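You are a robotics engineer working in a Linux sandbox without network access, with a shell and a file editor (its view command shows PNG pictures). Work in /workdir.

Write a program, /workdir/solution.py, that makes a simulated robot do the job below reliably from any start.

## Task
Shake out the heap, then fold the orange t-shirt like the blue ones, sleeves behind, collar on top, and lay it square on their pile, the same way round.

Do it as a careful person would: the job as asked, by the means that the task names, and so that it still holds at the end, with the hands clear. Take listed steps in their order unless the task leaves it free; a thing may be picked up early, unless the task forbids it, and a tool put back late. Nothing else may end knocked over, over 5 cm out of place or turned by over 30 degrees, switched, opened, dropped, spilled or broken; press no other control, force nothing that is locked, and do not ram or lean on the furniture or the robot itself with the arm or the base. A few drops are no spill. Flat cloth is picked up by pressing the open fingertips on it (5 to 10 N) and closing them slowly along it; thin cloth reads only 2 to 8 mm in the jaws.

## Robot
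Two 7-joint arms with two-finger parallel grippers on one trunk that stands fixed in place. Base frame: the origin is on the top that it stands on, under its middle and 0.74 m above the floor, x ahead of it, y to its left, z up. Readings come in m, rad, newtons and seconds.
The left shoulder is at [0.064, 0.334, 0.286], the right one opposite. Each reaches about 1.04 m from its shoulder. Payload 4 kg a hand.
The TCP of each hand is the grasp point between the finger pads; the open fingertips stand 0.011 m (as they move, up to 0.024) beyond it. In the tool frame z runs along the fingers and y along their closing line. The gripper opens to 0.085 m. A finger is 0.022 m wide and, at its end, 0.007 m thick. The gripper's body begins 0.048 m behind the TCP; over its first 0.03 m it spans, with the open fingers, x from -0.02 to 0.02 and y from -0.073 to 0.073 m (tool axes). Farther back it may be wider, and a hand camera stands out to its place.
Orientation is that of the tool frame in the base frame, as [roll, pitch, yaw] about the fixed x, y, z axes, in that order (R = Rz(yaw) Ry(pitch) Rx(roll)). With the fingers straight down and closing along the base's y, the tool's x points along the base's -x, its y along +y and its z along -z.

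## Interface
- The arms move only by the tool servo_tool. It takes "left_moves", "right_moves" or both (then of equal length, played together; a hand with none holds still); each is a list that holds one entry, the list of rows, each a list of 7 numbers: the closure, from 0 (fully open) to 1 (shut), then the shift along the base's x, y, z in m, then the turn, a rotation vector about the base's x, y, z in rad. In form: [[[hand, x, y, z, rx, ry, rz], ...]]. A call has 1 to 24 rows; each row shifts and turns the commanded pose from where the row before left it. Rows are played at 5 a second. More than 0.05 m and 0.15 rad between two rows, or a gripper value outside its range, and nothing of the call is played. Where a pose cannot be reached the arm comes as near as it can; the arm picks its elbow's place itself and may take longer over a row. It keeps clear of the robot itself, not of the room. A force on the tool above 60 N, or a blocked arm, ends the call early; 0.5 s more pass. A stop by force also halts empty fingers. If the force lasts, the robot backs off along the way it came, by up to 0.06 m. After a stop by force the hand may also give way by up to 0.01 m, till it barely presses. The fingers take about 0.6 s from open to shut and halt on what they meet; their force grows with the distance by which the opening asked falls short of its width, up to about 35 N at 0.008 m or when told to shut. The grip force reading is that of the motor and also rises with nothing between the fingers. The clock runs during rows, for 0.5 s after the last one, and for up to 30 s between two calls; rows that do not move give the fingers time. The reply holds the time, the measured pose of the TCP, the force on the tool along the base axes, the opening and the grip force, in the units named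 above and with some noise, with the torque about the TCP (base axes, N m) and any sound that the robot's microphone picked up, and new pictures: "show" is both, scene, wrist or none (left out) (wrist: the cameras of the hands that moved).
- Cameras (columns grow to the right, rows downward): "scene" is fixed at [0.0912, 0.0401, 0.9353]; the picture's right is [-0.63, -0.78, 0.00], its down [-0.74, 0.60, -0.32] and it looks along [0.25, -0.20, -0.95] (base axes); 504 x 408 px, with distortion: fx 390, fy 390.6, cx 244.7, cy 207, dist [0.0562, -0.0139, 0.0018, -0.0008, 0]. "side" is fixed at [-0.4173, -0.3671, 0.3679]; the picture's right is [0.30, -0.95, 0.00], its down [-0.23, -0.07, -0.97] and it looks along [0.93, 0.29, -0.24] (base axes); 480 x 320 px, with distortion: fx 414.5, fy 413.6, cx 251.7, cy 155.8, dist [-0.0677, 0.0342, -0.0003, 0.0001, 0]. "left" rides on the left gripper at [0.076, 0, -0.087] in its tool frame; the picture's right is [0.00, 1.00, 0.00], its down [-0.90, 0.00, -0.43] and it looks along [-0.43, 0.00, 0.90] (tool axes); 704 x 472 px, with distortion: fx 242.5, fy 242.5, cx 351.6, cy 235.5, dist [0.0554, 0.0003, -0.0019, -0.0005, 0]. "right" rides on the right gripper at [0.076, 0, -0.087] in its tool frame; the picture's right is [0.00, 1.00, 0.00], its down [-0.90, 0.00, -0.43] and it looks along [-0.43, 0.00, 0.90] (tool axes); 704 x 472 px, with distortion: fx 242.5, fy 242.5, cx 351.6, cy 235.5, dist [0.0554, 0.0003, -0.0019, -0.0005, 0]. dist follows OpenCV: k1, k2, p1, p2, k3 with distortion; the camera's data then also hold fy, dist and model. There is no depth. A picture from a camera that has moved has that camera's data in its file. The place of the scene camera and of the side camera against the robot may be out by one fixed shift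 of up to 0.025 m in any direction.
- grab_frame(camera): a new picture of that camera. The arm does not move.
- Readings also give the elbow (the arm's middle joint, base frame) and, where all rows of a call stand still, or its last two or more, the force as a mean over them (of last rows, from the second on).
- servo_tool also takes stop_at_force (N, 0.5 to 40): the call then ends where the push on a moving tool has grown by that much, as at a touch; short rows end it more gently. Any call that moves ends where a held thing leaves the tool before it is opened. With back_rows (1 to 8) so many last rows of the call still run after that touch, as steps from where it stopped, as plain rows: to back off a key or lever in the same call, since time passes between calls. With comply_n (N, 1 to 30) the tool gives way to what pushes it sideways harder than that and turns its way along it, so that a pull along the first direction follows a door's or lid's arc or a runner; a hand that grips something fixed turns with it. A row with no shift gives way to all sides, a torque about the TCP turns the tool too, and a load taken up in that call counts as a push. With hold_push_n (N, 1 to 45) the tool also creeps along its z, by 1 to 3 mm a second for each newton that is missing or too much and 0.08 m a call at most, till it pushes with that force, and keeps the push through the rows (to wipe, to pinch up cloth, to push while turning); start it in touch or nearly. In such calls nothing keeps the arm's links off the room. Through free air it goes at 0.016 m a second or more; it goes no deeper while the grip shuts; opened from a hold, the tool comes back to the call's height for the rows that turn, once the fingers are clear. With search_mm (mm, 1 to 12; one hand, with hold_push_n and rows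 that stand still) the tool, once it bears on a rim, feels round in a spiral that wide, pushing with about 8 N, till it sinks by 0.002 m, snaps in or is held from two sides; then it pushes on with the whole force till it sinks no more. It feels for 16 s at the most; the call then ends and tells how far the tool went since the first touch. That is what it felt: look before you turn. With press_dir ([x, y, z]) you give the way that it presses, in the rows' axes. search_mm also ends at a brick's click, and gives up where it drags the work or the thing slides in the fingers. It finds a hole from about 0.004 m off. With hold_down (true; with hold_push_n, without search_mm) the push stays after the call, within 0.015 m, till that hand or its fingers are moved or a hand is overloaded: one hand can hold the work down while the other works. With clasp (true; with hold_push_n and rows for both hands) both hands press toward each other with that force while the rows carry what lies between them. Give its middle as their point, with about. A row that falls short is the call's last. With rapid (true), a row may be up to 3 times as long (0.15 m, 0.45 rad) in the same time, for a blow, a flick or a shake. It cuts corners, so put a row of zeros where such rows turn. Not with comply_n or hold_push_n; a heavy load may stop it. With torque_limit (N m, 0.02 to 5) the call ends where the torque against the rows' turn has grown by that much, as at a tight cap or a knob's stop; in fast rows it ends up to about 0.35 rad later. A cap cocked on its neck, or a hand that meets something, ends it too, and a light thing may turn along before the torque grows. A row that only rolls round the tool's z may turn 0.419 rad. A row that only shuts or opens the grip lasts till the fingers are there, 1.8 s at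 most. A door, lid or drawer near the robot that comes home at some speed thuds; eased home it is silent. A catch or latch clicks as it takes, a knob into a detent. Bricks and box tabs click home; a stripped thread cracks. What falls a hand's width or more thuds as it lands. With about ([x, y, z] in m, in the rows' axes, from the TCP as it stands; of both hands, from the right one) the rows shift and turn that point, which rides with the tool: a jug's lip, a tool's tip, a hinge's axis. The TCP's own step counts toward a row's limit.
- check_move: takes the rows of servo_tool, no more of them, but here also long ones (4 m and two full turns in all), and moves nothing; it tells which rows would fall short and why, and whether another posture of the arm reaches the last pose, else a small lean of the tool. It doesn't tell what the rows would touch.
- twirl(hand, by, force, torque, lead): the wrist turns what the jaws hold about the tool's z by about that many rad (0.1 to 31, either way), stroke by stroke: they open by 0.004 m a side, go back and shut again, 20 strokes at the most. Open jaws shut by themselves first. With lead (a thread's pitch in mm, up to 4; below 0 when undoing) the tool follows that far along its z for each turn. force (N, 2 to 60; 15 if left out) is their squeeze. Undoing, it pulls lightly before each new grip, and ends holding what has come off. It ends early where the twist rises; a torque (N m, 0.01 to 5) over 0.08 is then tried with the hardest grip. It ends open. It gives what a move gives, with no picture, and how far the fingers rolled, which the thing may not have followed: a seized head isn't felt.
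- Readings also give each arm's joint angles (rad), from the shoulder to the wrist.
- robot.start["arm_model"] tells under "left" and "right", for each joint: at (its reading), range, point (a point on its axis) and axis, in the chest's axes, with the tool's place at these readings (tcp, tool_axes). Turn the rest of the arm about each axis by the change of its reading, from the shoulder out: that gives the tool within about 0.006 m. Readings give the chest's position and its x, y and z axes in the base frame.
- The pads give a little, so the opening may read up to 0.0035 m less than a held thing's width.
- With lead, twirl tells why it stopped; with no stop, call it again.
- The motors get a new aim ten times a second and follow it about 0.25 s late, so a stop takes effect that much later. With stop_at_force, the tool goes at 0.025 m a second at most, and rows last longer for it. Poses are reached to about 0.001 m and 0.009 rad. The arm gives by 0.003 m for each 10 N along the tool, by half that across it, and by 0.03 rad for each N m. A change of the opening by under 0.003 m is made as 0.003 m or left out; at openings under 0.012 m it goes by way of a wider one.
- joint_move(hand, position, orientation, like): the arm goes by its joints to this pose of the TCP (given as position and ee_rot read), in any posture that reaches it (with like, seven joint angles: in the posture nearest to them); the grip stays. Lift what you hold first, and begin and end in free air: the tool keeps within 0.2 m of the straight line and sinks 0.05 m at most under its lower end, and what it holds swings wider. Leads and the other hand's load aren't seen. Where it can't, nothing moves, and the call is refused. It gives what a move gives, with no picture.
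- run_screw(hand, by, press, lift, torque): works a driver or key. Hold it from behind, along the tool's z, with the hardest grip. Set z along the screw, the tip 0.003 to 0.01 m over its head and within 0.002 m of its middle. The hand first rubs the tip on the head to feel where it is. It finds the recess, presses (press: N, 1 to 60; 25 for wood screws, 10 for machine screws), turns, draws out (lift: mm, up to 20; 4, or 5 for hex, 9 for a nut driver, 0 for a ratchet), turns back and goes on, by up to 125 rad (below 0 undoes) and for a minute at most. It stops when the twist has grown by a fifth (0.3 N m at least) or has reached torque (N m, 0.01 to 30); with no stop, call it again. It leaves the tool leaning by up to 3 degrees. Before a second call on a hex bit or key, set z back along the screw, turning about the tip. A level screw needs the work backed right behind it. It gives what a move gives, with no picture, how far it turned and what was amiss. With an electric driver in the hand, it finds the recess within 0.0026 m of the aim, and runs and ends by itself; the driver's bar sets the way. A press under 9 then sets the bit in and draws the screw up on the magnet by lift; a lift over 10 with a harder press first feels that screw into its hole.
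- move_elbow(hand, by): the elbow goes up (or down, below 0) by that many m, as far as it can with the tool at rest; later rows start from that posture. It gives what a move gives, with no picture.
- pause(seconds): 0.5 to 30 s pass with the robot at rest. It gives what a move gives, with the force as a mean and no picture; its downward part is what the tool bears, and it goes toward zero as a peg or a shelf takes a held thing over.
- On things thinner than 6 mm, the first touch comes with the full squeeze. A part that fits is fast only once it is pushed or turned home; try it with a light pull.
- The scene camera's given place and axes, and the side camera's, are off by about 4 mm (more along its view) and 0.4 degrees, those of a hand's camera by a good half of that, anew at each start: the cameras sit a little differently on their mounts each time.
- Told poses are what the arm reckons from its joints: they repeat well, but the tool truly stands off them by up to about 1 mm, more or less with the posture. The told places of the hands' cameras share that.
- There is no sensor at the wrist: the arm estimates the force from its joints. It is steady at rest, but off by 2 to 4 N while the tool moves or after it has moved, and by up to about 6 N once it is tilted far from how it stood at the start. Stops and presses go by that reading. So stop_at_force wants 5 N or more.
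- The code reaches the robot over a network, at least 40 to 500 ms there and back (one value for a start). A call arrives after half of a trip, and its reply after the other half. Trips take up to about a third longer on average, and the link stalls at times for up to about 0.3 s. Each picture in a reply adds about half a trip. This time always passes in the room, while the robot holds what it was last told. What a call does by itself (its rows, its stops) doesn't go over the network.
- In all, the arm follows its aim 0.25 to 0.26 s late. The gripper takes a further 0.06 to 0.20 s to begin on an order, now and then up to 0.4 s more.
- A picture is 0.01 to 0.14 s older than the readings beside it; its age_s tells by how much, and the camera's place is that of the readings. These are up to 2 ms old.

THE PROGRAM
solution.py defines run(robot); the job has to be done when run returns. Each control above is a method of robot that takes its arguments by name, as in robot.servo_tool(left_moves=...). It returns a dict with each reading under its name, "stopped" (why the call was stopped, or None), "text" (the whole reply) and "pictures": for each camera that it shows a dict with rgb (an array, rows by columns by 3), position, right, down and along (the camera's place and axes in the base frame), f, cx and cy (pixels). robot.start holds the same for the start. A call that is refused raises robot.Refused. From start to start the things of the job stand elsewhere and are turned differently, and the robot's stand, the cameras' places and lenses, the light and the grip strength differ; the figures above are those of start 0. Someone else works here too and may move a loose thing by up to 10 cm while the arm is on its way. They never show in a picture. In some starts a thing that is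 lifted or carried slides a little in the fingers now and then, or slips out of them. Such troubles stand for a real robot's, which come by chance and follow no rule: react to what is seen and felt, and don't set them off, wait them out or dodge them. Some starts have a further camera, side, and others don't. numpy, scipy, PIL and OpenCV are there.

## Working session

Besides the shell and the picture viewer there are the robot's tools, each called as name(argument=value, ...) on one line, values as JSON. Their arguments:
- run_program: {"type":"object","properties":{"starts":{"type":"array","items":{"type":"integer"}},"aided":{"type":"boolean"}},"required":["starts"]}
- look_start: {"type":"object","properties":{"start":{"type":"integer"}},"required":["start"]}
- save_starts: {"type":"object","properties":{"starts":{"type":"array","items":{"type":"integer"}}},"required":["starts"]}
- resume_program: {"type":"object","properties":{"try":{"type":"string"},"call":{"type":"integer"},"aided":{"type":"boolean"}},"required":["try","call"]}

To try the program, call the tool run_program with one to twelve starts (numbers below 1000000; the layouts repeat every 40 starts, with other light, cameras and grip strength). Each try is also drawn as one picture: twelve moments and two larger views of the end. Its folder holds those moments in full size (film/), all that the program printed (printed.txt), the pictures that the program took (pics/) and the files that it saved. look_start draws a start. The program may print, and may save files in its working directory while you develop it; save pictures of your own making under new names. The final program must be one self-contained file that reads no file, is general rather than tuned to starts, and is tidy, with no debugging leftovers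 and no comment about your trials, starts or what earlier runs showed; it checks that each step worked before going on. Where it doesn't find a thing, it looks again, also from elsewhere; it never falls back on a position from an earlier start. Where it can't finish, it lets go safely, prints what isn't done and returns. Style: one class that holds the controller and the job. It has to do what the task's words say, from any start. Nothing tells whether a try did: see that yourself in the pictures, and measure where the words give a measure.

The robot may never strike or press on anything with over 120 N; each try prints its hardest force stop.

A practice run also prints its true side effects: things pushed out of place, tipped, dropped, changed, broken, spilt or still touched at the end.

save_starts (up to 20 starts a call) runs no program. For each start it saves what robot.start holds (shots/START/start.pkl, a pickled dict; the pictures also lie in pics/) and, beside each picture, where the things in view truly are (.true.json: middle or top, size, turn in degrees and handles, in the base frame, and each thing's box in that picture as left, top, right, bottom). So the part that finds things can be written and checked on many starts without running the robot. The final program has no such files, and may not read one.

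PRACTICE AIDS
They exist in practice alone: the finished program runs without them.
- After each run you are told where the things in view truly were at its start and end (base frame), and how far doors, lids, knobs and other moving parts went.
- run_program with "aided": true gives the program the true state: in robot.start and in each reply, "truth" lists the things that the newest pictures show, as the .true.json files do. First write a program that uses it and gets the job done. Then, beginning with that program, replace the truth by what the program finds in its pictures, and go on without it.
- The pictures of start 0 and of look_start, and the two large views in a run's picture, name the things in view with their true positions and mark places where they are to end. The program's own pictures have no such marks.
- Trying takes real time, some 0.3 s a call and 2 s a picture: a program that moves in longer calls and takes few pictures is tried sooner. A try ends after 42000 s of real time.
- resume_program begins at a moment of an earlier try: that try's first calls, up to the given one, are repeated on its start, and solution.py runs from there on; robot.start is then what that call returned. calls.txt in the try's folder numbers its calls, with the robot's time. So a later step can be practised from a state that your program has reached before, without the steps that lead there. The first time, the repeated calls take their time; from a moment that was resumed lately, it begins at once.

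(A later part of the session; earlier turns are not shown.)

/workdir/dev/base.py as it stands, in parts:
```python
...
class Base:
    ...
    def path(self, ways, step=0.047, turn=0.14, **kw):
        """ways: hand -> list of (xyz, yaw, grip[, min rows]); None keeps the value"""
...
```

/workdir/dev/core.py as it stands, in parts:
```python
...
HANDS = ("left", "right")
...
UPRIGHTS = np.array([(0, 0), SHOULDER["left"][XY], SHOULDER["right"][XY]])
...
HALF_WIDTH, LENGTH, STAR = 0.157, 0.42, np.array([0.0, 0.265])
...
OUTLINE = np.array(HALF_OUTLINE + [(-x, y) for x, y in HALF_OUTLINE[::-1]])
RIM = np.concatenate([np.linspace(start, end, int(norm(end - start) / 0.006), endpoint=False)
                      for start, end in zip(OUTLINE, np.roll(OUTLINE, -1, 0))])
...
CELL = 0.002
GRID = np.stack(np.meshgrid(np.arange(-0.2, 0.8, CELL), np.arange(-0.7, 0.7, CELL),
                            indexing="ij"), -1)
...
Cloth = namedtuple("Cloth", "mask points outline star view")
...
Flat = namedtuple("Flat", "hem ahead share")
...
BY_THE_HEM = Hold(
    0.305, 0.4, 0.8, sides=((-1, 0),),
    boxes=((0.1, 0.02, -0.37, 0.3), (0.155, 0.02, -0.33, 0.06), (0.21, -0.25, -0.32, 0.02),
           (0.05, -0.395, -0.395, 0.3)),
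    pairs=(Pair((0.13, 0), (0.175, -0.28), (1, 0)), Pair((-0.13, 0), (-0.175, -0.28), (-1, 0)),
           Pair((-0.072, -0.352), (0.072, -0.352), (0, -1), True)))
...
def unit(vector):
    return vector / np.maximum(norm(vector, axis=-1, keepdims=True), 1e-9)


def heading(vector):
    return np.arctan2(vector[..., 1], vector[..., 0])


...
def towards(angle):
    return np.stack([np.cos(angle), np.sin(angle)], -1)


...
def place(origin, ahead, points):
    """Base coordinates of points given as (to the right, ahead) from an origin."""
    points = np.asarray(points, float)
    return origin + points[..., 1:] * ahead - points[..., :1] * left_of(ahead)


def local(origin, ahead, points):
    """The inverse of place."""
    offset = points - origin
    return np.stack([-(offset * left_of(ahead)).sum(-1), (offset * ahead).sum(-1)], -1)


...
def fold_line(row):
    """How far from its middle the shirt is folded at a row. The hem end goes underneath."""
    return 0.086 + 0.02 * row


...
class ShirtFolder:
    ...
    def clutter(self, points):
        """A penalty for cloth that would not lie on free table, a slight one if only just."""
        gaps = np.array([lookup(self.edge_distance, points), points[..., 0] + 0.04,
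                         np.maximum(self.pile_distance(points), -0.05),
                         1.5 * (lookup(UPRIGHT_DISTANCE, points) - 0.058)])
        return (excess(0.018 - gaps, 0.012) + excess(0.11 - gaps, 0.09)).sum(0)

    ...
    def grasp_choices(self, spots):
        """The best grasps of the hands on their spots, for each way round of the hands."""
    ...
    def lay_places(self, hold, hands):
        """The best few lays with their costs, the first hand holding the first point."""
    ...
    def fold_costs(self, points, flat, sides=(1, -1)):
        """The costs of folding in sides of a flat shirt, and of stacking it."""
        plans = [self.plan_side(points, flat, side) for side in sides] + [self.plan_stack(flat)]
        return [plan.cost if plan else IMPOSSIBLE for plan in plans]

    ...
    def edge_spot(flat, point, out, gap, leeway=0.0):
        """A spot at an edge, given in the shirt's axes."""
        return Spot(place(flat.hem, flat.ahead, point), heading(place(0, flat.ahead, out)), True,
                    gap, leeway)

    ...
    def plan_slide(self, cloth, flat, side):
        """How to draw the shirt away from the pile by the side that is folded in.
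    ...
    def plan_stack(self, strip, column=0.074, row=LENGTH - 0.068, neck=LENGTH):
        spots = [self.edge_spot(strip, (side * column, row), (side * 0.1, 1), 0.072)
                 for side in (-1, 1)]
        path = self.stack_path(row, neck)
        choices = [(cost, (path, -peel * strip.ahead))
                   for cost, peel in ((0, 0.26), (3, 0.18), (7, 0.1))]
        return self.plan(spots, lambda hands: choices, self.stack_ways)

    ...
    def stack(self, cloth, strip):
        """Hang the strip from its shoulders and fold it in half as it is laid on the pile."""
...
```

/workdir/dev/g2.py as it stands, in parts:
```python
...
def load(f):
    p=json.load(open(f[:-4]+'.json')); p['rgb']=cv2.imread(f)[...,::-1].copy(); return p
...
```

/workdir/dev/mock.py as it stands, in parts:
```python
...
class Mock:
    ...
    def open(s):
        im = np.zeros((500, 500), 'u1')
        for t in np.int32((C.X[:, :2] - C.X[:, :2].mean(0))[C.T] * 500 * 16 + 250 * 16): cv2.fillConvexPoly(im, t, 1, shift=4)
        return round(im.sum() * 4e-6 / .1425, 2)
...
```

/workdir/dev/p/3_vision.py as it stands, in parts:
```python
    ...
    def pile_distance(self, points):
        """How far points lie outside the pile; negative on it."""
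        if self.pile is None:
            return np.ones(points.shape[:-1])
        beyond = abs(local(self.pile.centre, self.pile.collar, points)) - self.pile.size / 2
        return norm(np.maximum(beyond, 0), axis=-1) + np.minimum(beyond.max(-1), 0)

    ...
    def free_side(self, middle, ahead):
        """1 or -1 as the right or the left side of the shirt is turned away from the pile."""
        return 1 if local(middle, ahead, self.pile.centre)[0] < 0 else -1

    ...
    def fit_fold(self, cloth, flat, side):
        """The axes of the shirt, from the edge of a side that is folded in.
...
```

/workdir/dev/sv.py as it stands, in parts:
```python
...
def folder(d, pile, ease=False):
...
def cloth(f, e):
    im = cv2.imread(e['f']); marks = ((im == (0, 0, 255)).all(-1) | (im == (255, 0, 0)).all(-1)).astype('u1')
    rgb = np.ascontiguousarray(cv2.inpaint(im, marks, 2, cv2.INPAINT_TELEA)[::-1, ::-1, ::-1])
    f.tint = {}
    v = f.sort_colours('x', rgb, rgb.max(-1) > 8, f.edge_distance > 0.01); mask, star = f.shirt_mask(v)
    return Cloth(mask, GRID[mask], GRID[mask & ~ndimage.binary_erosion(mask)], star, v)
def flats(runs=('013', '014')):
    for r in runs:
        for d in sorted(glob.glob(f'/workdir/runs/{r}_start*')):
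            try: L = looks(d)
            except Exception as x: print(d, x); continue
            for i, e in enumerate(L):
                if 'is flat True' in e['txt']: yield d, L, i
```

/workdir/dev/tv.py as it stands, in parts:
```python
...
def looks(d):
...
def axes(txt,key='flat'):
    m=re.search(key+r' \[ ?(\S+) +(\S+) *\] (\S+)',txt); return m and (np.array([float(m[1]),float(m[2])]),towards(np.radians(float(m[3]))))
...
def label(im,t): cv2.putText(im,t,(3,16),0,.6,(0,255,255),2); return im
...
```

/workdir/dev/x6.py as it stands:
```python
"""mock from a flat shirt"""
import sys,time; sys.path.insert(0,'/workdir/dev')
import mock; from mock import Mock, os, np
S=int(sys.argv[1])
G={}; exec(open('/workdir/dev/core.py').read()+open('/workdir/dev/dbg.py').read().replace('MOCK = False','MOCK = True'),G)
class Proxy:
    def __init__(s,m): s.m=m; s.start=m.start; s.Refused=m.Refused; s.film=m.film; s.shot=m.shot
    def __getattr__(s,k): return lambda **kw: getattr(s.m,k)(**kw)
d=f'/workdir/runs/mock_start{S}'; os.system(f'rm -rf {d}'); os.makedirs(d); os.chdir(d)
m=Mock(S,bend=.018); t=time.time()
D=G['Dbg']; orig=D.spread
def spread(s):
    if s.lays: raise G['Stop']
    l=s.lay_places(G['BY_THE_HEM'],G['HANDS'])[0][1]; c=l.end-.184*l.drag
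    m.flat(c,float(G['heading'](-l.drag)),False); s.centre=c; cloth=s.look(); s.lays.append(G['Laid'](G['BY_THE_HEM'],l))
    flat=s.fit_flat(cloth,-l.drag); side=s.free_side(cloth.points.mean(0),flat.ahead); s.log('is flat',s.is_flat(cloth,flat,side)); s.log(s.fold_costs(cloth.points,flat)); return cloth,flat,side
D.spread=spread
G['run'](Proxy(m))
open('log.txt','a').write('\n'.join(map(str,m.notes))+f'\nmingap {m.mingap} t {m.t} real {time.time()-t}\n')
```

```bash
cd /workdir/dev; cut -c1-200 ../runs/mock_start3/log.txt | grep -vE "joint_move|truth" | tail -40; sed 's/^D.spread=spread/D.spread=spread\ndef fs(s,cloth,flat,side):\n    s.tag="side"; q=G["local"](flat.hem,flat.ahead,cloth.points); return cloth._replace(points=cloth.points[abs(q[:,0])<.092]),flat\nD.fold_sides=fs/' x6.py > x7.py; python3 x7.py 5;  cut -c1-260 ../runs/mock_start5/log.txt | grep -vE "joint_move|truth" | tail -30
```

```text
   pile [0.437 0.062] 117.0 [0.199 0.244] True
[19s 4 #10] surveyed l [0.424, 0.097, 0.393] F[0.2, 0.2, 0.1] w0.085 r [0.36, -0.5, 0.33] F[0.4, 0.6, -0.6] w0.085
   table 0.591
[27s 19 #16] looked heap l [0.289, 0.035, 0.463] F[-0.9, 0.6, 0.5] w0.085 r [0.36, -0.5, 0.33] F[0.2, 1.0, -0.1] w0.085
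   flat [0.148 0.185] -67.2 1.0 -0.218 0.233
   is flat True
is flat True
   plan 7.4 (0.0s) [[0.033, 0.118], [0.081, -0.171]] {'l': [0.05, 0.12, 0.03, -0.78, 0.17, -0.17], 'r': [0.08, -0.16, 0.03, 2.1, -0.18, 0.31]} 
   plan 0.7 (0.1s) [[0.28, 0.212], [0.436, -0.023]] {'l': [0.28, 0.21, 0.03, -1.17, 0.05, -0.11], 'r': [0.44, -0.02, 0.07, 1.97, -0.0, 0.0]} 
   plan 3.9 (0.1s) [[0.353, -0.111], [0.216, -0.168]] {'l': [0.36, -0.11, 0.03, 0.5, 0.21, 0.11], 'r': [0.22, -0.17, 0.03, 0.04, 0.12, 0.0]} 
[np.float64(7.401522790951331), np.float64(0.6729780690917417), np.float64(3.9101466291655482)]
   plan 7.4 (0.0s) [[0.033, 0.118], [0.081, -0.171]] {'l': [0.05, 0.12, 0.03, -0.78, 0.17, -0.17], 'r': [0.08, -0.16, 0.03, 2.1, -0.18, 0.31]} 
[46s 20 #24] pinched l [0.049, 0.12, 0.026] F[-0.4, -2.8, 6.2] w0.005 r [0.077, -0.164, 0.026] F[-0.5, 3.4, 8.1] w0.005
   overhang left -0.011 hand at [0.043 0.017] m03_overrawl.png
   overhang right -0.026 hand at [-0.027  0.302] m05_overrawr.png
   overhang left 0.025 hand at [0.063 0.017] m07_overrawl.png
   overhang right 0.01 hand at [-0.007  0.302] m09_overrawr.png
[75s 30 #36] looked side l [0.226, -0.01, 0.463] F[-0.0, 0.6, 0.4] w0.085 r [0.36, -0.5, 0.33] F[-1.0, 0.7, 0.2] w0.085
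   fold edge 1 [0.091 0.097 0.101 0.102 0.104 0.101 0.097 0.095] other [0.161 0.147 0.12  0.102 0.079 0.087 0.091 0.094] pile -0.008
  SLIDE 56.4 ([[0.022, 0.02], [0.122, 0.428]], ['left', 'right'])
[101s 38 #45] pinched l [0.11, 0.101, 0.025] F[0.9, 1.7, 6.3] w0.005 r [0.224, -0.171, 0.025] F[0.6, -1.1, 6.4] w0.005
    move_elbow left [ 0.2  0.6 -1.   2.4 -0.2  0.5  0.4] -> [ 1.   0.4  0.   2.4 -0.8  0.8  1.2] 1.5
[119s 41 #52] looked side l [0.36, 0.5, 0.33] F[0.7, -0.4, 1.6] w0.085 r [0.156, -0.054, 0.463] F[-0.0, -1.9, 0.8] w0.085
   fold edge 1 [0.105 0.1   0.085 0.09  0.089 0.086 0.083 0.082] other [0.151 0.154 0.155 0.158 0.185 0.194 0.202 0.106] pile 0.01
   plan 1.1 (0.1s) [[0.245, 0.171], [0.343, -0.092]] {'l': [0.25, 0.17, 0.03, -1.3, 0.03, -0.12], 'r': [0.34, -0.09, 0.02, 1.84, -0.0, 0.0]} 
   plan 66.8 (0.4s) [[0.273, -0.169], [0.13, -0.208]] {'l': [0.28, -0.17, 0.03, 0.5, 0.21, 0.11], 'r': [0.14, -0.21, 0.03, 2.92, 0.47, -0.1]} 
   plan 1.1 (0.0s) [[0.245, 0.171], [0.343, -0.092]] {'l': [0.25, 0.17, 0.03, -1.3, 0.03, -0.12], 'r': [0.34, -0.09, 0.02, 1.84, -0.0, 0.0]} 
[138s 43 #60] pinched l [0.246, 0.169, 0.025] F[-0.8, -2.4, 5.7] w0.005 r [0.343, -0.092, 0.024] F[-0.3, -0.8, 6.8] w0.005
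   overhang left -0.011 hand at [-0.024  0.017] m13_overrawl.png
   overhang right 0.003 hand at [-0.011  0.296] m15_overrawr.png
   overhang left -0.003 hand at [-0.044  0.017] m17_overrawl.png
   overhang right 0.004 hand at [-0.004  0.296] m19_overrawr.png
[167s 48 #72] looked side l [0.36, 0.5, 0.33] F[0.2, 1.3, -0.2] w0.085 r [0.16, -0.053, 0.463] F[-0.4, -0.5, -0.8] w0.085
   strip [0.099 0.17 ] -73.5 1.0 [-0.101 -0.015] [0.097 0.414] [np.float64(0.174), np.float64(0.17), np.float64(0.183), np.float64(0.191), np.float64(0.197)]
   pile [0.437 0.063] 116.9 [0.199 0.244] True
   plan 36.4 (0.6s) [[0.268, -0.141], [0.126, -0.184]] {'l': [0.27, -0.14, 0.03, 0.26, 0.23, 0.06], 'r': [0.13, -0.18, 0.03, 0.58, 0.2, 0.13]} 
[203s 52 #85] pinched l [0.273, -0.14, 0.026] F[-6.1, -2.1, 8.6] w0.005 r [0.135, -0.176, 0.027] F[5.0, 0.9, 4.0] w0.005
   pile [0.424 0.386] 172.0 [0.199 0.244] True
[40s 5 #13] surveyed l [0.4, 0.394, 0.393] F[0.3, 0.2, -0.6] w0.085 r [0.36, -0.5, 0.33] F[0.8, -0.2, -0.5] w0.085
   table 0.71
[51s 13 #17] looked heap l [0.312, -0.056, 0.463] F[1.5, -0.2, -1.0] w0.085 r [0.36, -0.5, 0.33] F[0.4, 1.2, -0.2] w0.085
   flat [ 0.111 -0.005] -15.1 1.0 -0.234 0.233
   is flat True
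is flat True
   plan 0.3 (0.0s) [[0.098, -0.138], [0.361, -0.281]] {'l': [0.1, -0.14, 0.02, -0.26, 0.0, -0.0], 'r': [0.36, -0.28, 0.02, -0.26, 0.0, -0.0]} 
   plan 0.4 (0.1s) [[0.165, 0.116], [0.462, 0.109]] {'r': [0.17, 0.12, 0.02, -0.26, 0.0, -0.0], 'l': [0.46, 0.11, 0.02, -0.26, 0.0, -0.0]} 
   plan 2.3 (0.2s) [[0.471, -0.026], [0.432, -0.169]] {'l': [0.47, -0.02, 0.03, 1.41, 0.02, 0.12], 'r': [0.43, -0.17, 0.03, 1.21, -0.04, -0.11]} 
[np.float64(0.3227491482941288), np.float64(0.4267876761627228), np.float64(2.273570365939874)]
   pile [0.424 0.386] 172.1 [0.2   0.244] True
   plan 2.8 (0.2s) [[0.472, -0.032], [0.436, -0.163]] {'l': [0.47, -0.03, 0.02, 1.41, 0.0, 0.0], 'r': [0.44, -0.17, 0.03, -1.93, -0.04, -0.11]} 
[73s 15 #28] pinched l [0.472, -0.032, 0.024] F[-0.5, 0.3, 4.9] w0.005 r [0.436, -0.166, 0.025] F[-1.2, -0.1, 6.4] w0.005
[82s 17 #31] stretched 0.140 -> 0.140 l [0.419, 0.457, 0.472] F[-0.7, -1.4, -0.3] w0.005 r [0.4, 0.319, 0.472] F[1.7, 1.2, -0.1] w0.005
   path {'left': [[0.07, 0.015], [0.07, 0.015], [0.07, -0.144], [0.07, -0.077], [0.07, -0.005], [0.07, 0.04], [0.07, 0.07]], 'right': [[-0.07, 0.015], [-0.07, 0.015], [-0.07, -0.144], [-0.07, -0.077], [-0.07, -0.005], [-0.07, 0.04], [-0.07, 0.07]]}
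[82s 17 #33] hang l [0.419, 0.457, 0.472] F[-0.7, -1.4, -0.3] w0.005 r [0.4, 0.319, 0.472] F[1.7, 1.2, -0.1] w0.005
   on pile [[-0.079, 0.071, 0.101], [0.123, 0.043, 0.092], [0.085, -0.041, 0.328], [-0.107, -0.024, 0.318], [0.0, -0.003, 0.477]] 0.4836251735687256
[85s 18 #36] mid l [0.576, 0.435, 0.262] F[1.0, -1.3, -0.2] w0.005 r [0.557, 0.297, 0.262] F[0.1, 2.1, 0.6] w0.005
   on pile [[-0.075, 0.052, 0.044], [0.11, 0.033, 0.016], [0.072, -0.193, 0.118], [-0.087, -0.204, 0.117], [0.001, -0.161, 0.266]] 0.27262699604034424
   landed [-0.07  -0.029]
[89s 19 #37] down l [0.364, 0.465, 0.078] F[1.4, -0.8, -0.6] w0.005 r [0.345, 0.326, 0.078] F[-0.7, 0.9, 0.7] w0.005
   on pile [[-0.062, 0.058, 0.044], [0.105, 0.034, 0.014], [0.219, 0.086, 0.005], [-0.153, -0.014, 0.012], [0.002, 0.054, 0.082]] 0.08683934807777405
[111s 21 #43] looked end l [0.421, 0.383, 0.463] F[0.6, 1.0, -1.2] w0.085 r [0.36, -0.5, 0.33] F[1.0, 0.9, -0.2] w0.085
   on pile [[-0.062, 0.058, 0.044], [0.105, 0.034, 0.013], [0.219, 0.085, -0.003], [-0.143, -0.003, 0.031], [0.003, 0.127, 0.035]] 0.077615886926651
STACK BAD [[-0.146, -0.134, 0.188, 0.205], [-0.127, -0.116, 0.123, 0.133]]
[111s 21 #43] end l [0.421, 0.383, 0.463] F[0.6, 1.0, -1.2] w0.085 r [0.36, -0.5, 0.33] F[1.0, 0.9, -0.2] w0.085

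mingap 0.06416515854010499 t 111.39999999999795 real 20.694779634475708
```

```bash
cd /workdir/dev; sleep 5; cut -c1-260 ../runs/mock_start3/log.txt | grep -vE "joint_move|truth" | tail -22; cat /tmp/x3.txt; cat > r9.py <<'EOF'
from sv import *
import time
for d,L,i in flats(sys.argv[1:]):
    j=[k for k in range(i+1,len(L)) if 'SLIDE' in L[k]['txt']]
    if not j or any(L[k]['tag']!='side' for k in range(i+1,j[0]+1)): continue
    e=L[j[0]]; f=folder(d,e['pile'],True); c=cloth(f,e); fl=Flat(*axes(L[i]['txt']),1); side=f.free_side(c.points.mean(0),fl.ahead); fl=f.fit_fold(c,fl,side)
    t=time.time(); p=f.plan_slide(c,fl,side)
    if p.spots is None: print(d[-4:],'NONE'); continue
    g=p.choice[1]; outline = np.c_[side * np.minimum(RIM[:, 0], fold_line(RIM[:,1])), RIM[:, 1]]; P=place(g.hem,g.ahead,outline)
    print(d[-4:],f"{p.cost:5.1f} gap {f.pile_distance(P).min():.3f}",local(fl.hem, fl.ahead, place(g.hem, g.ahead, [(0, 0), (0, LENGTH)]))[:,0].round(2),np.round(f.fold_costs(P,g,[-side]),1),re.search('SLIDE.*',e['txt'])[0],round(time.time()-t),flush=True)
EOF
python3 r9.py 014
```

```text
STACK BAD [[-0.13, -0.112, 0.133, 0.14], [-0.126, -0.121, 0.127, 0.144]]
[241s 85 #100] end l [0.433, 0.063, 0.463] F[-1.3, -0.0, 0.2] w0.085 r [0.36, -0.5, 0.33] F[-0.5, 1.3, 0.2] w0.085
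(199.9, 'short right 0.004 0.01 at [ 0.15 -0.21  0.03] q [-0.01  1.21 -1.44  2.53  1.2   1.14 -1.79]')
(200.0, 'HIT left-right -0.000 (11, 16) L[ 0.28 -0.17  0.03] R[ 0.15 -0.21  0.03]')
(200.1, 'short right 0.005 0.01 at [ 0.15 -0.21  0.03] q [-0.01  1.27 -1.46  2.53  1.23  1.19 -1.83]')
(200.1, 'HIT left-right -0.003 (11, 16) L[ 0.28 -0.17  0.03] R[ 0.15 -0.21  0.03]')
(200.2, 'short right 0.005 0.02 at [ 0.15 -0.21  0.02] q [-0.    1.3  -1.46  2.53  1.24  1.22 -1.84]')
(200.2, 'HIT left-right -0.005 (11, 16) L[ 0.28 -0.17  0.02] R[ 0.15 -0.21  0.02]')
(200.3, 'short right 0.005 0.02 at [ 0.15 -0.21  0.02] q [-0.    1.33 -1.47  2.53  1.25  1.24 -1.85]')
(200.3, 'HIT left-right -0.007 (11, 16) L[ 0.28 -0.17  0.02] R[ 0.15 -0.21  0.02]')
(200.4, 'short right 0.005 0.02 at [ 0.15 -0.21  0.02] q [-0.    1.34 -1.48  2.53  1.26  1.25 -1.86]')
(200.4, 'HIT left-right -0.008 (11, 16) L[ 0.28 -0.17  0.02] R[ 0.15 -0.21  0.02]')
(200.5, 'short right 0.005 0.02 at [ 0.15 -0.21  0.02] q [-0.    1.35 -1.48  2.53  1.26  1.26 -1.87]')
(200.5, 'HIT left-right -0.009 (11, 16) L[ 0.28 -0.17  0.02] R[ 0.15 -0.21  0.02]')
(200.6, 'short right 0.005 0.02 at [ 0.15 -0.21  0.02] q [-0.    1.36 -1.49  2.53  1.26  1.27 -1.87]')
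(200.6, 'HIT left-right -0.009 (11, 16) L[ 0.28 -0.17  0.02] R[ 0.15 -0.21  0.02]')
(200.7, 'short right 0.005 0.02 at [ 0.15 -0.21  0.02] q [-0.    1.36 -1.49  2.53  1.26  1.28 -1.87]')
(200.7, 'HIT left-right -0.009 (11, 16) L[ 0.28 -0.17  0.02] R[ 0.15 -0.21  0.02]')
(200.8, 'short right 0.005 0.02 at [ 0.15 -0.21  0.02] q [-0.    1.36 -1.5   2.53  1.26  1.28 -1.87]')
(200.8, 'HIT left-right -0.009 (11, 16) L[ 0.28 -0.17  0.02] R[ 0.15 -0.21  0.02]')
(203.9, 'HIT left-right -0.025 (11, 17) L[ 0.27 -0.14  0.04] R[ 0.13 -0.18  0.04]')
mingap -0.02868657146011116 t 241.19999999999058 real 85.39784288406372
4001   7.0 gap 0.022 [0.05 0.01] [0.3 3.5] SLIDE 10.5 ([[0.05, -0.0], [0.05, 0.42]], ['left', 'right']) 2
4006  30.6 gap 0.018 [-0.02 -0.12] [ 2.2 19.1] SLIDE 29.7 ([[-0.038, -0.025], [-0.105, 0.389]], ['right', 'left']) 12
4006  34.2 gap 0.016 [-0.02 -0.12] [ 2.7 21.5] SLIDE 29.6 ([[-0.022, -0.022], [-0.122, 0.386]], ['right', 'left']) 11
4008  10.6 gap 0.029 [0.06 0.13] [0.8 5.8] SLIDE 10.8 ([[0.074, 0.001], [0.108, 0.419]], ['left', 'right']) 3
4009  13.5 gap 0.023 [0.09 0.05] [0.9 8.4] SLIDE 13.7 ([[0.086, 0.001], [0.052, 0.419]], ['left', 'right']) 4
4012  16.2 gap 0.015 [0.05 0.09] [1.9 6.8] SLIDE 19.2 ([[0.054, 0.029], [0.088, 0.447]], ['left', 'right']) 3
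4014  15.2 gap 0.027 [0.07 0.07] [ 0.6 11.3] SLIDE 13.1 ([[0.07, -0.0], [0.07, 0.42]], ['left', 'right']) 5
4018  36.2 gap 0.023 [0.08 0.15] [ 1.4 17.7] SLIDE 29.6 ([[0.022, -0.022], [0.122, 0.386]], ['left', 'right']) 5
4023  19.4 gap 0.033 [0.07 0.07] [ 1.2 12.8] SLIDE 15.8 ([[0.066, -0.009], [0.032, 0.409]], ['left', 'right']) 8
4023  17.2 gap 0.023 [0.02 0.09] [ 1. 11.] SLIDE 15.8 ([[0.018, -0.007], [0.085, 0.407]], ['left', 'right']) 3
4031   7.6 gap 0.039 [0.07 0.07] [0.7 5. ] SLIDE 10.1 ([[0.07, -0.0], [0.07, 0.42]], ['left', 'right']) 5
4036  18.9 gap 0.008 [0.04 0.11] [2.1 7.4] SLIDE 27.3 ([[0.002, -0.004], [0.102, 0.404]], ['left', 'right']) 4
4036  17.9 gap 0.059 [0.04 0.14] [ 1.1 11. ] SLIDE 24.5 ([[0.018, 0.013], [0.085, 0.427]], ['left', 'right']) 4
```

```bash
cd /workdir/dev; cat > r10.py <<'EOF'
"""ideal flat -> slide -> costs, per layout"""
from sv import *
import time
def latest(n):
    for d in sorted(glob.glob('/workdir/runs/01*_start*'),reverse=True):
        if int(d.split('start')[-1])%40==n and os.path.exists(d+'/edge.npy'):
            try: return d,looks(d)[0]['pile']
            except Exception: pass
def ideal(fl,side):
    m=np.zeros(GRID.shape[:2],'u1'); O=RIM.copy(); O[:,0]=side*np.minimum(O[:,0],fold_line(O[:,1]))
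    cv2.fillPoly(m,[np.int32((place(fl.hem,fl.ahead,O)-GRID[0,0])/CELL)[:,::-1]],1); m=m>0
    return Cloth(m,GRID[m],GRID[m&~ndimage.binary_erosion(m)],m&False,None)
if __name__=='__main__':
  for n in map(int,sys.argv[1].split(',')):
    r=latest(n)
    if not r: print(n,'no data'); continue
    f=folder(*r,True); pk=f'/tmp/lay{n}.pkl'
    if os.path.exists(pk): c0,l=pickle.load(open(pk,'rb'))
    else: c0,l=f.lay_places(BY_THE_HEM,HANDS)[0]; pickle.dump((c0,l),open(pk,'wb'))
    for sk in (-.06,0,.06):
        drag=towards(heading(l.drag)+sk); fl=Flat(l.end+.02*drag,-drag,1); side=f.free_side(place(fl.hem,fl.ahead,(0,.21)),fl.ahead); c=ideal(fl,side); t=time.time()
        before=np.round(f.fold_costs(c.points,fl,[-side]),1); gap=f.pile_distance(c.outline).min()
        if gap>.02: print(n,sk,'no slide',before); continue
        p=f.plan_slide(c,fl,side)
        if p.spots is None: print(n,sk,'NONE',before); continue
        g=p.choice[1]; P=ideal(g,side).points
        print(n,sk,f"lay {c0:.0f} gap {gap:.3f} {before} slide {p.cost:5.1f} gap {f.pile_distance(P).min():.3f}",local(fl.hem, fl.ahead, place(g.hem, g.ahead, [(0, 0), (0, LENGTH)])).round(2).tolist(),np.round(f.fold_costs(P,g,[-side]),1),round(time.time()-t),flush=True)
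EOF
(python3 r10.py 3,15,20,29 > /tmp/a.txt 2>&1 &); python3 r10.py 12,18,36,6; sleep 15; cat /tmp/a.txt
```

```text
12 -0.06 lay 19 gap -0.053 [0.4 3.2] slide  15.3 gap 0.026 [[0.09, -0.0], [0.09, 0.42]] [2. 9.] 4
12 0 lay 19 gap -0.069 [0.4 1.5] slide  17.9 gap 0.037 [[0.09, 0.0], [0.13, 0.42]] [ 1.  12.9] 4
12 0.06 lay 19 gap -0.085 [0.3 1.5] slide  16.2 gap 0.018 [[0.09, 0.0], [0.13, 0.42]] [1.9 7.1] 3
18 -0.06 lay 20 gap -0.064 [0.4 3.2] slide  21.5 gap 0.033 [[0.09, 0.0], [0.13, 0.42]] [ 1.3 16.1] 4
18 0 lay 20 gap -0.078 [0.4 1.7] slide  19.4 gap 0.024 [[0.04, 0.01], [0.14, 0.41]] [ 1.5 10.8] 5
18 0.06 lay 20 gap -0.093 [0.3 1.7] slide  23.9 gap 0.005 [[0.13, 0.0], [0.13, 0.42]] [2.1 9.9] 3
36 -0.06 lay 14 gap -0.056 [0.5 3.1] slide  18.2 gap 0.013 [[0.05, -0.01], [0.09, 0.41]] [2.5 8.9] 4
36 0 lay 14 gap -0.072 [0.5 2.7] slide  20.0 gap 0.017 [[0.02, -0.01], [0.12, 0.4]] [2.1 9.5] 4
36 0.06 lay 14 gap -0.087 [0.4 2.6] slide  18.9 gap 0.018 [[0.04, -0.01], [0.14, 0.4]] [1.9 8.8] 4
6 -0.06 lay 25 gap -0.065 [0.9 7.3] slide  50.6 gap -0.009 [[0.0, -0.01], [0.1, 0.39]] [ 1.  23.5] 9
6 0 lay 25 gap -0.079 [0.8 6.3] slide  52.4 gap 0.016 [[0.02, 0.03], [0.12, 0.44]] [  0.8 120. ] 8
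6 0.06 lay 25 gap -0.094 [0.8 3.3] slide  60.5 gap 0.021 [[0.04, 0.04], [0.14, 0.45]] [  0.9 120. ] 7
3 -0.06 lay 25 gap -0.051 [0.9 7.1] slide  52.3 gap 0.007 [[0.02, -0.01], [0.09, 0.41]] [ 3.6 35.4] 8
3 0 lay 25 gap -0.066 [0.8 6.3] slide  51.1 gap 0.011 [[0.02, 0.01], [0.12, 0.41]] [ 1.  36.2] 8
3 0.06 lay 25 gap -0.080 [0.8 3.2] slide  52.4 gap 0.004 [[0.02, -0.02], [0.12, 0.39]] [ 6.  29.2] 8
15 -0.06 lay 19 gap -0.041 [1.3 2.3] slide  25.6 gap 0.008 [[0.03, -0.01], [0.07, 0.41]] [ 2.9 11. ] 4
15 0 lay 19 gap -0.060 [1.3 1.3] slide  25.4 gap 0.017 [[0.04, -0.01], [0.11, 0.4]] [ 1.5 11.7] 4
15 0.06 lay 19 gap -0.078 [1.3 1. ] slide  28.1 gap 0.009 [[0.02, -0.02], [0.12, 0.39]] [ 2.8 11. ] 3
20 -0.06 lay 29 gap -0.058 [0.9 7. ] slide  50.5 gap -0.010 [[0.0, -0.01], [0.1, 0.39]] [ 1.  22.4] 9
20 0 lay 29 gap -0.076 [0.8 6.1] slide  64.4 gap -0.004 [[0.02, -0.01], [0.12, 0.4]] [ 1.1 57.3] 9
20 0.06 lay 29 gap -0.091 [0.8 3.1] slide  60.3 gap -0.009 [[0.02, -0.02], [0.12, 0.39]] [ 3. 29.] 7
29 -0.06 lay 36 gap -0.060 [3.3 7.1] slide  68.0 gap -0.016 [[0.02, -0.01], [0.12, 0.4]] [ 1.4 31.9] 7
29 0 lay 36 gap -0.071 [0.8 6.1] slide  67.3 gap -0.017 [[0.05, -0.03], [0.09, 0.39]] [ 7.1 23.4] 7
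```

```bash
cd /workdir/dev; cat /tmp/a.txt | tail -1; cat > r11.py <<'EOF'
from r10 import *
def px(p): i = (np.asarray(p) - GRID[0, 0]) / CELL; return np.int32(np.stack([699 - i[...,1], 499 - i[...,0]],-1))
T=[]
for n in map(int,sys.argv[1].split(',')):
    f=folder(*latest(n),True); c0,l=pickle.load(open(f'/tmp/lay{n}.pkl','rb'))
    im=np.uint8(np.dstack([(f.edge_distance>0)*90+40]*3))[::-1,::-1].copy()
    cv2.fillPoly(im,[px(place(f.pile.centre,f.pile.collar,np.array([(-1,-1),(1,-1),(1,1),(-1,1)])*f.pile.size/2))],(200,100,0))
    cv2.circle(im,tuple(px(f.pile.centre+.1*f.pile.collar).tolist()),5,(255,255,255),-1)
    for u in UPRIGHTS: cv2.circle(im,tuple(px(u).tolist()),25,(0,0,0),-1)
    fl=Flat(l.end+.02*l.drag,-l.drag,1); cv2.polylines(im,[px(place(fl.hem,fl.ahead,OUTLINE))],True,(0,160,255),2)
    side=f.free_side(place(fl.hem,fl.ahead,(0,.21)),fl.ahead); c=ideal(fl,side); p=f.plan_slide(c,fl,side)
    if p.spots:
        g=p.choice[1]; O=RIM.copy(); O[:,0]=side*np.minimum(O[:,0],fold_line(O[:,1])); cv2.polylines(im,[px(place(g.hem,g.ahead,O))],True,(0,255,0),1)
    T.append(label(im[50:450,100:650].copy(),str(n)))
out(T,2)
EOF
python3 r11.py 3,6,20,29
```

```text
29 0.06 lay 36 gap -0.088 [0.8 3.1] slide  72.1 gap -0.024 [[0.04, -0.03], [0.11, 0.39]] [ 7.5 19.8] 7
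```

View /workdir/v/a.png

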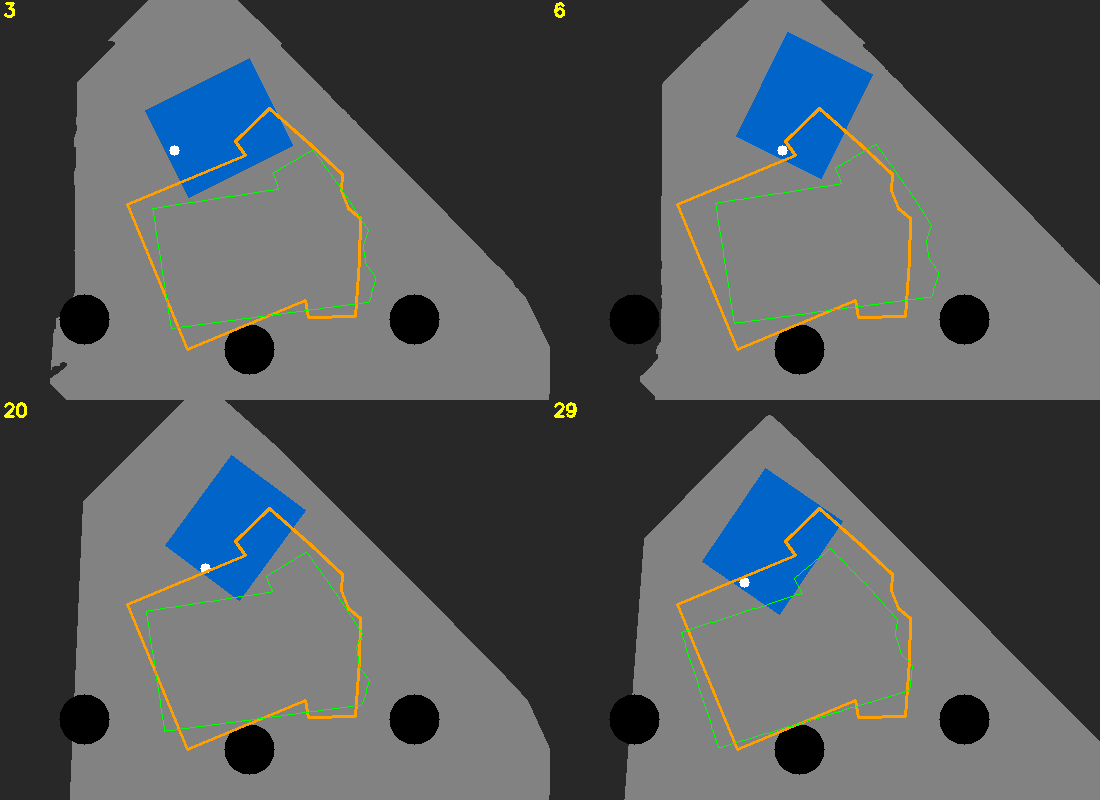

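```bash
cd /workdir; for d in runs/013_start* runs/014_start*; do grep -A12 -E "^   strip" $d/log.txt | grep -E "plan|short|SHORT|SETBACK|route|stopped: .*block" | cut -c1-170 | sed "s/^/${d: -4} /"; done | head -70
```

```text
3000 [516s 8292 #220] SETBACK the sides are not folded in evenly l [0.361, 0.5, 0.329] F[-0.7, -0.6, 2.7] w0.0852 r [0.258, 0.029, 0.462] F[0.9, -0.9, 1.0] w0.0852
3006    plan 3.8 (0.1s) [[0.398, -0.174], [0.302, -0.265]] {'l': [0.4, -0.17, 0.03, 0.76, 0.17, 0.17], 'r': [0.3, -0.26, 0.03, -2.12, 0.06, 0.1]} 
3008    plan 1.9 (0.3s) [[0.432, -0.153], [0.338, -0.265]] {'l': [0.43, -0.15, 0.03, 0.87, 0.08, 0.09], 'r': [0.34, -0.27, 0.03, 1.0, -0.06, -0.1]} 
3011    plan 1.3 (0.1s) [[0.424, -0.143], [0.37, -0.274]] {'l': [0.42, -0.14, 0.02, 1.18, 0.0, 0.0], 'r': [0.37, -0.28, 0.03, -1.96, -0.05, -0.11]} 
3016    plan 5.3 (0.1s) [[0.362, -0.156], [0.232, -0.175]] {'l': [0.37, -0.15, 0.03, 0.15, 0.24, 0.04], 'r': [0.23, -0.18, 0.03, 3.03, 0.12, -0.01]} 
3018    plan 2.7 (0.2s) [[0.401, -0.2], [0.323, -0.319]] {'l': [0.4, -0.2, 0.03, 0.99, 0.07, 0.1], 'r': [0.32, -0.32, 0.02, -2.02, -0.0, -0.0]} 
3026 [337s 6010 #142] SETBACK the sides are not folded in evenly l [0.244, 0.022, 0.462] F[-0.4, -0.6, -0.8] w0.0851 r [0.359, -0.499, 0.329] F[-2.3, 1.3, -1.1] w0.0849
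3026    plan 0.6 (0.0s) [[0.111, 0.199]] {'r': [0.11, 0.2, 0.03, -0.59, 0.0, -0.0]} ([0.36, -0.33], -67, 1)
4001    plan 14.3 (0.2s) [[0.355, -0.176], [0.229, -0.216]] {'l': [0.36, -0.17, 0.03, 0.44, 0.22, 0.1], 'r': [0.23, -0.22, 0.03, 3.06, 0.24, -0.02]} 
4002    plan 3.6 (0.3s) [[0.469, 0.029], [0.467, -0.105]] {'l': [0.47, 0.03, 0.02, 1.55, 0.0, 0.0], 'r': [0.47, -0.11, 0.03, -1.59, -0.0, -0.12]} 
4006    plan 15.2 (1.2s) [[0.122, 0.154], [0.264, 0.143]] {'l': [0.13, 0.15, 0.03, -0.47, 0.21, -0.11], 'r': [0.27, 0.14, 0.03, 0.05, 0.24, 0.01]} 
4006     route cost 630.7
4008    plan 5.9 (0.2s) [[0.379, -0.23], [0.29, -0.337]] {'l': [0.38, -0.23, 0.03, 0.88, 0.15, 0.19], 'r': [0.29, -0.34, 0.03, -2.26, 0.08, 0.09]} 
4009    plan 6.4 (0.1s) [[0.355, -0.123], [0.217, -0.183]] {'l': [0.36, -0.12, 0.03, 0.41, 0.22, 0.09], 'r': [0.22, -0.18, 0.03, 0.67, 0.09, 0.07]} 
4012    plan 27.3 (0.8s) [[0.347, -0.277], [0.246, -0.362]] {'l': [0.35, -0.27, 0.03, 0.83, 0.16, 0.18], 'r': [0.25, -0.36, 0.03, -2.7, 0.22, 0.1]} 
4012     route cost 12.4
4014    plan 12.8 (0.1s) [[0.34, -0.164], [0.207, -0.207]] {'l': [0.35, -0.16, 0.03, 0.19, 0.24, 0.04], 'r': [0.21, -0.2, 0.03, 0.71, 0.18, 0.16]} 
4018    plan 7.7 (0.1s) [[0.358, -0.272], [0.249, -0.376]] {'l': [0.36, -0.27, 0.03, 0.89, 0.15, 0.19], 'r': [0.25, -0.37, 0.03, 0.37, 0.22, 0.09]} 
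4023    plan 11.9 (0.7s) [[0.286, -0.151], [0.137, -0.166]] {'l': [0.29, -0.15, 0.03, -0.03, 0.24, -0.01], 'r': [0.14, -0.16, 0.03, 0.49, 0.21, 0.11]} 
4023    plan 12.8 (0.1s) [[0.31, -0.121], [0.187, -0.174]] {'l': [0.31, -0.12, 0.03, 0.54, 0.21, 0.12], 'r': [0.19, -0.17, 0.03, 3.16, 0.24, 0.0]} 
4024    plan 1.3 (0.1s) [[0.478, 0.008], [0.474, -0.124]] {'l': [0.48, 0.01, 0.02, 1.54, 0.0, 0.0], 'r': [0.47, -0.13, 0.03, -1.6, -0.0, -0.12]} 
4031    plan 6.8 (0.1s) [[0.324, -0.124], [0.193, -0.141]] {'l': [0.33, -0.12, 0.03, 0.13, 0.24, 0.03], 'r': [0.2, -0.14, 0.03, 3.27, 0.12, 0.02]} 
```

```bash
cd /workdir/dev; grep -B3 -A8 "route cost 630" ../runs/014_start4006/log.txt | cut -c1-260; cat > r12.py <<'EOF'
"""stack cost map around the slide goals"""
from r10 import *
for n in map(int,sys.argv[1].split(',')):
    f=folder(*latest(n),True); c0,l=pickle.load(open(f'/tmp/lay{n}.pkl','rb'))
    fl=Flat(l.end+.02*l.drag,-l.drag,1); side=f.free_side(place(fl.hem,fl.ahead,(0,.21)),fl.ahead)
    print('layout',n,side)
    for hemx,neckx in ((.02,.08),(.02,.1),(.02,.12),(.04,.08),(.04,.1),(.06,.08),(0,.1)):
        row=[]
        for dy in (-.06,-.04,-.02,0,.02,.04,.06):
            h,k=place(fl.hem,fl.ahead,[(side*hemx,dy),(side*neckx,dy+.42)]); g=Flat(h,unit(k-h),1); P=ideal(g,side).outline
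            sp=[f.edge_spot(g,(s*.074,LENGTH-.068),(s*.1,1),.072) for s in (-1,1)]
            gc=min(c for c,_ in f.grasp_choices(dict(zip(HANDS,sp))))
            row.append(f"{gc:4.0f}/{f.plan_stack(g).cost:3.0f} g{f.pile_distance(P).min()*100:4.1f} c{f.clutter(P).max():2.0f}")
        print(hemx,neckx,*row,sep=' | ')
EOF
(python3 r12.py 20 > /tmp/a.txt &); python3 r12.py 6; sleep 5; cat /tmp/a.txt
```

```text
   strip [ 0.165 -0.219] 85.5 1.0 [-0.098 -0.009] [0.099 0.431] [np.float64(0.177), np.float64(0.189), np.float64(0.191), np.float64(0.183), np.float64(0.189)]
   pile [ 0.488 -0.01 ] 154.0 [0.191 0.231] True
   plan 15.2 (1.2s) [[0.122, 0.154], [0.264, 0.143]] {'l': [0.13, 0.15, 0.03, -0.47, 0.21, -0.11], 'r': [0.27, 0.14, 0.03, 0.05, 0.24, 0.01]} 
    route cost 630.7
    joint_move right [ 0.7  0.8 -0.4  1.2 -0.1  1.4 -1. ] -> [ 0.8  0.8 -0.2  1.2 -0.2  1.5 -0.9] 2.2
[449s 5737 #186] pinched l [0.129, 0.151, 0.029] F[1.6, 3.7, 11.2] w0.0053 r [0.266, 0.146, 0.029] F[3.1, 2.3, 6.6] w0.004
[459s 5968 #189] stretched 0.146 -> 0.146 l [0.48, 0.075, 0.486] F[-1.0, 0.0, -0.3] w0.0043 r [0.41, -0.054, 0.486] F[1.1, 1.1, 0.4] w0.0036
   path {'left': [[0.073, 0.046], [0.073, -0.138], [0.073, -0.071], [0.073, -0.01], [0.073, 0.035], [0.073, 0.065]], 'right': [[-0.073, 0.046], [-0.073, -0.138], [-0.073, -0.071], [-0.073, -0.01], [-0.073, 0.035], [-0.073, 0.065]]}
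[459s 6009 #192] hang l [0.48, 0.075, 0.486] F[-1.0, 0.0, -0.3] w0.0043 r [0.41, -0.054, 0.486] F[1.1, 1.1, 0.4] w0.0036
   on pile [[-0.001, 0.106, 0.089], [0.031, 0.107, 0.093], [-0.004, 0.098, 0.411], [-0.005, 0.085, 0.391], [0.037, 0.037, 0.461]] 0.484
[464s 6157 #196] mid l [0.645, -0.006, 0.277] F[0.3, -1.9, -0.8] w0.0043 r [0.574, -0.135, 0.276] F[0.9, -0.6, 2.6] w0.0036
   on pile [[-0.006, 0.088, 0.05], [0.057, 0.088, 0.065], [-0.02, -0.098, 0.212], [-0.011, -0.094, 0.182], [0.034, -0.146, 0.253]] 0.277
layout 6 1
0.02 | 0.08 |    7/ 11 g-3.9 c25 |   10/ 11 g-3.5 c22 |   14/ 16 g-3.2 c20 |   25/ 26 g-2.9 c17 |   38/ 39 g-2.3 c14 |   37/ 39 g-1.0 c 7 |   34/ 37 g-0.8 c 6
0.02 | 0.1 |    9/ 11 g-2.7 c16 |   14/ 15 g-2.3 c14 |   26/ 27 g-2.1 c13 |   43/ 45 g-1.8 c11 |   64/ 65 g-1.0 c 7 |   66/ 68 g 0.4 c 3 |   58/ 61 g 0.0 c 4
0.02 | 0.12 |   11/ 13 g-1.3 c11 |   19/ 23 g-1.2 c 8 |   36/ 39 g-1.0 c 7 |   67/ 68 g-0.8 c 6 |   95/ 97 g 0.5 c 3 |  125/120 g 1.3 c 1 |  121/120 g 0.8 c 2
0.04 | 0.08 |    9/ 11 g-3.8 c24 |   11/ 12 g-3.3 c21 |   19/ 20 g-3.0 c18 |   31/ 33 g-2.6 c16 |   38/ 40 g-2.1 c13 |   36/ 39 g-0.9 c 7 |   34/ 37 g 0.0 c 4
0.04 | 0.1 |   10/ 12 g-2.6 c16 |   18/ 19 g-2.1 c13 |   34/ 35 g-1.8 c11 |   54/ 56 g-1.5 c 9 |   70/ 73 g-0.8 c 6 |   65/ 68 g 0.5 c 3 |   57/ 60 g 1.0 c 2
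0.06 | 0.08 |   10/ 11 g-3.5 c22 |   13/ 14 g-3.3 c21 |   23/ 24 g-2.7 c17 |   37/ 40 g-2.3 c14 |   37/ 40 g-1.8 c11 |   36/ 38 g-0.9 c 8 |   34/ 37 g 0.4 c 7
0 | 0.1 |    7/ 11 g-2.9 c17 |   11/ 12 g-2.7 c16 |   19/ 20 g-2.4 c14 |   33/ 34 g-2.2 c13 |   50/ 52 g-1.0 c 7 |   66/ 68 g-0.4 c 5 |   58/ 61 g-0.8 c 6
layout 20 1
0.02 | 0.08 |    7/ 10 g-4.0 c26 |   10/ 11 g-3.5 c22 |   14/ 16 g-2.4 c14 |   25/ 26 g-2.0 c12 |   38/ 39 g-2.1 c13 |   37/ 38 g-2.4 c15 |   34/ 35 g-2.6 c16
0.02 | 0.1 |    9/ 11 g-3.0 c18 |   14/ 15 g-1.9 c12 |   26/ 27 g-1.0 c 7 |   43/ 44 g-1.3 c 8 |   64/ 65 g-1.6 c10 |   66/ 67 g-1.9 c12 |   58/ 59 g-2.1 c13
0.02 | 0.12 |   11/ 13 g-1.5 c11 |   19/ 22 g-0.5 c 8 |   36/ 38 g-0.4 c 5 |   67/ 68 g-0.7 c 6 |   95/ 97 g-1.1 c 8 |  125/120 g-1.4 c 9 |  121/120 g-1.7 c11
0.04 | 0.08 |    9/ 11 g-3.8 c24 |   11/ 12 g-3.2 c20 |   19/ 20 g-2.2 c13 |   31/ 33 g-1.3 c 8 |   38/ 39 g-1.4 c 9 |   36/ 37 g-1.5 c 9 |   34/ 36 g-1.6 c10
0.04 | 0.1 |   10/ 11 g-2.5 c15 |   18/ 19 g-1.6 c10 |   34/ 35 g-0.7 c 7 |   54/ 56 g-0.6 c 6 |   70/ 72 g-0.7 c 6 |   65/ 67 g-1.0 c 7 |   57/ 59 g-1.1 c 8
0.06 | 0.08 |   10/ 11 g-3.4 c21 |   13/ 14 g-2.9 c18 |   23/ 24 g-1.9 c12 |   37/ 38 g-0.9 c10 |   37/ 39 g-0.5 c 9 |   36/ 37 g-0.6 c 8 |   34/ 36 g-0.7 c 7
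0 | 0.1 |    7/ 10 g-3.3 c21 |   11/ 12 g-2.2 c13 |   19/ 20 g-1.9 c12 |   33/ 34 g-2.1 c13 |   50/ 51 g-2.4 c15 |   66/ 67 g-2.7 c17 |   58/ 60 g-3.1 c19
```

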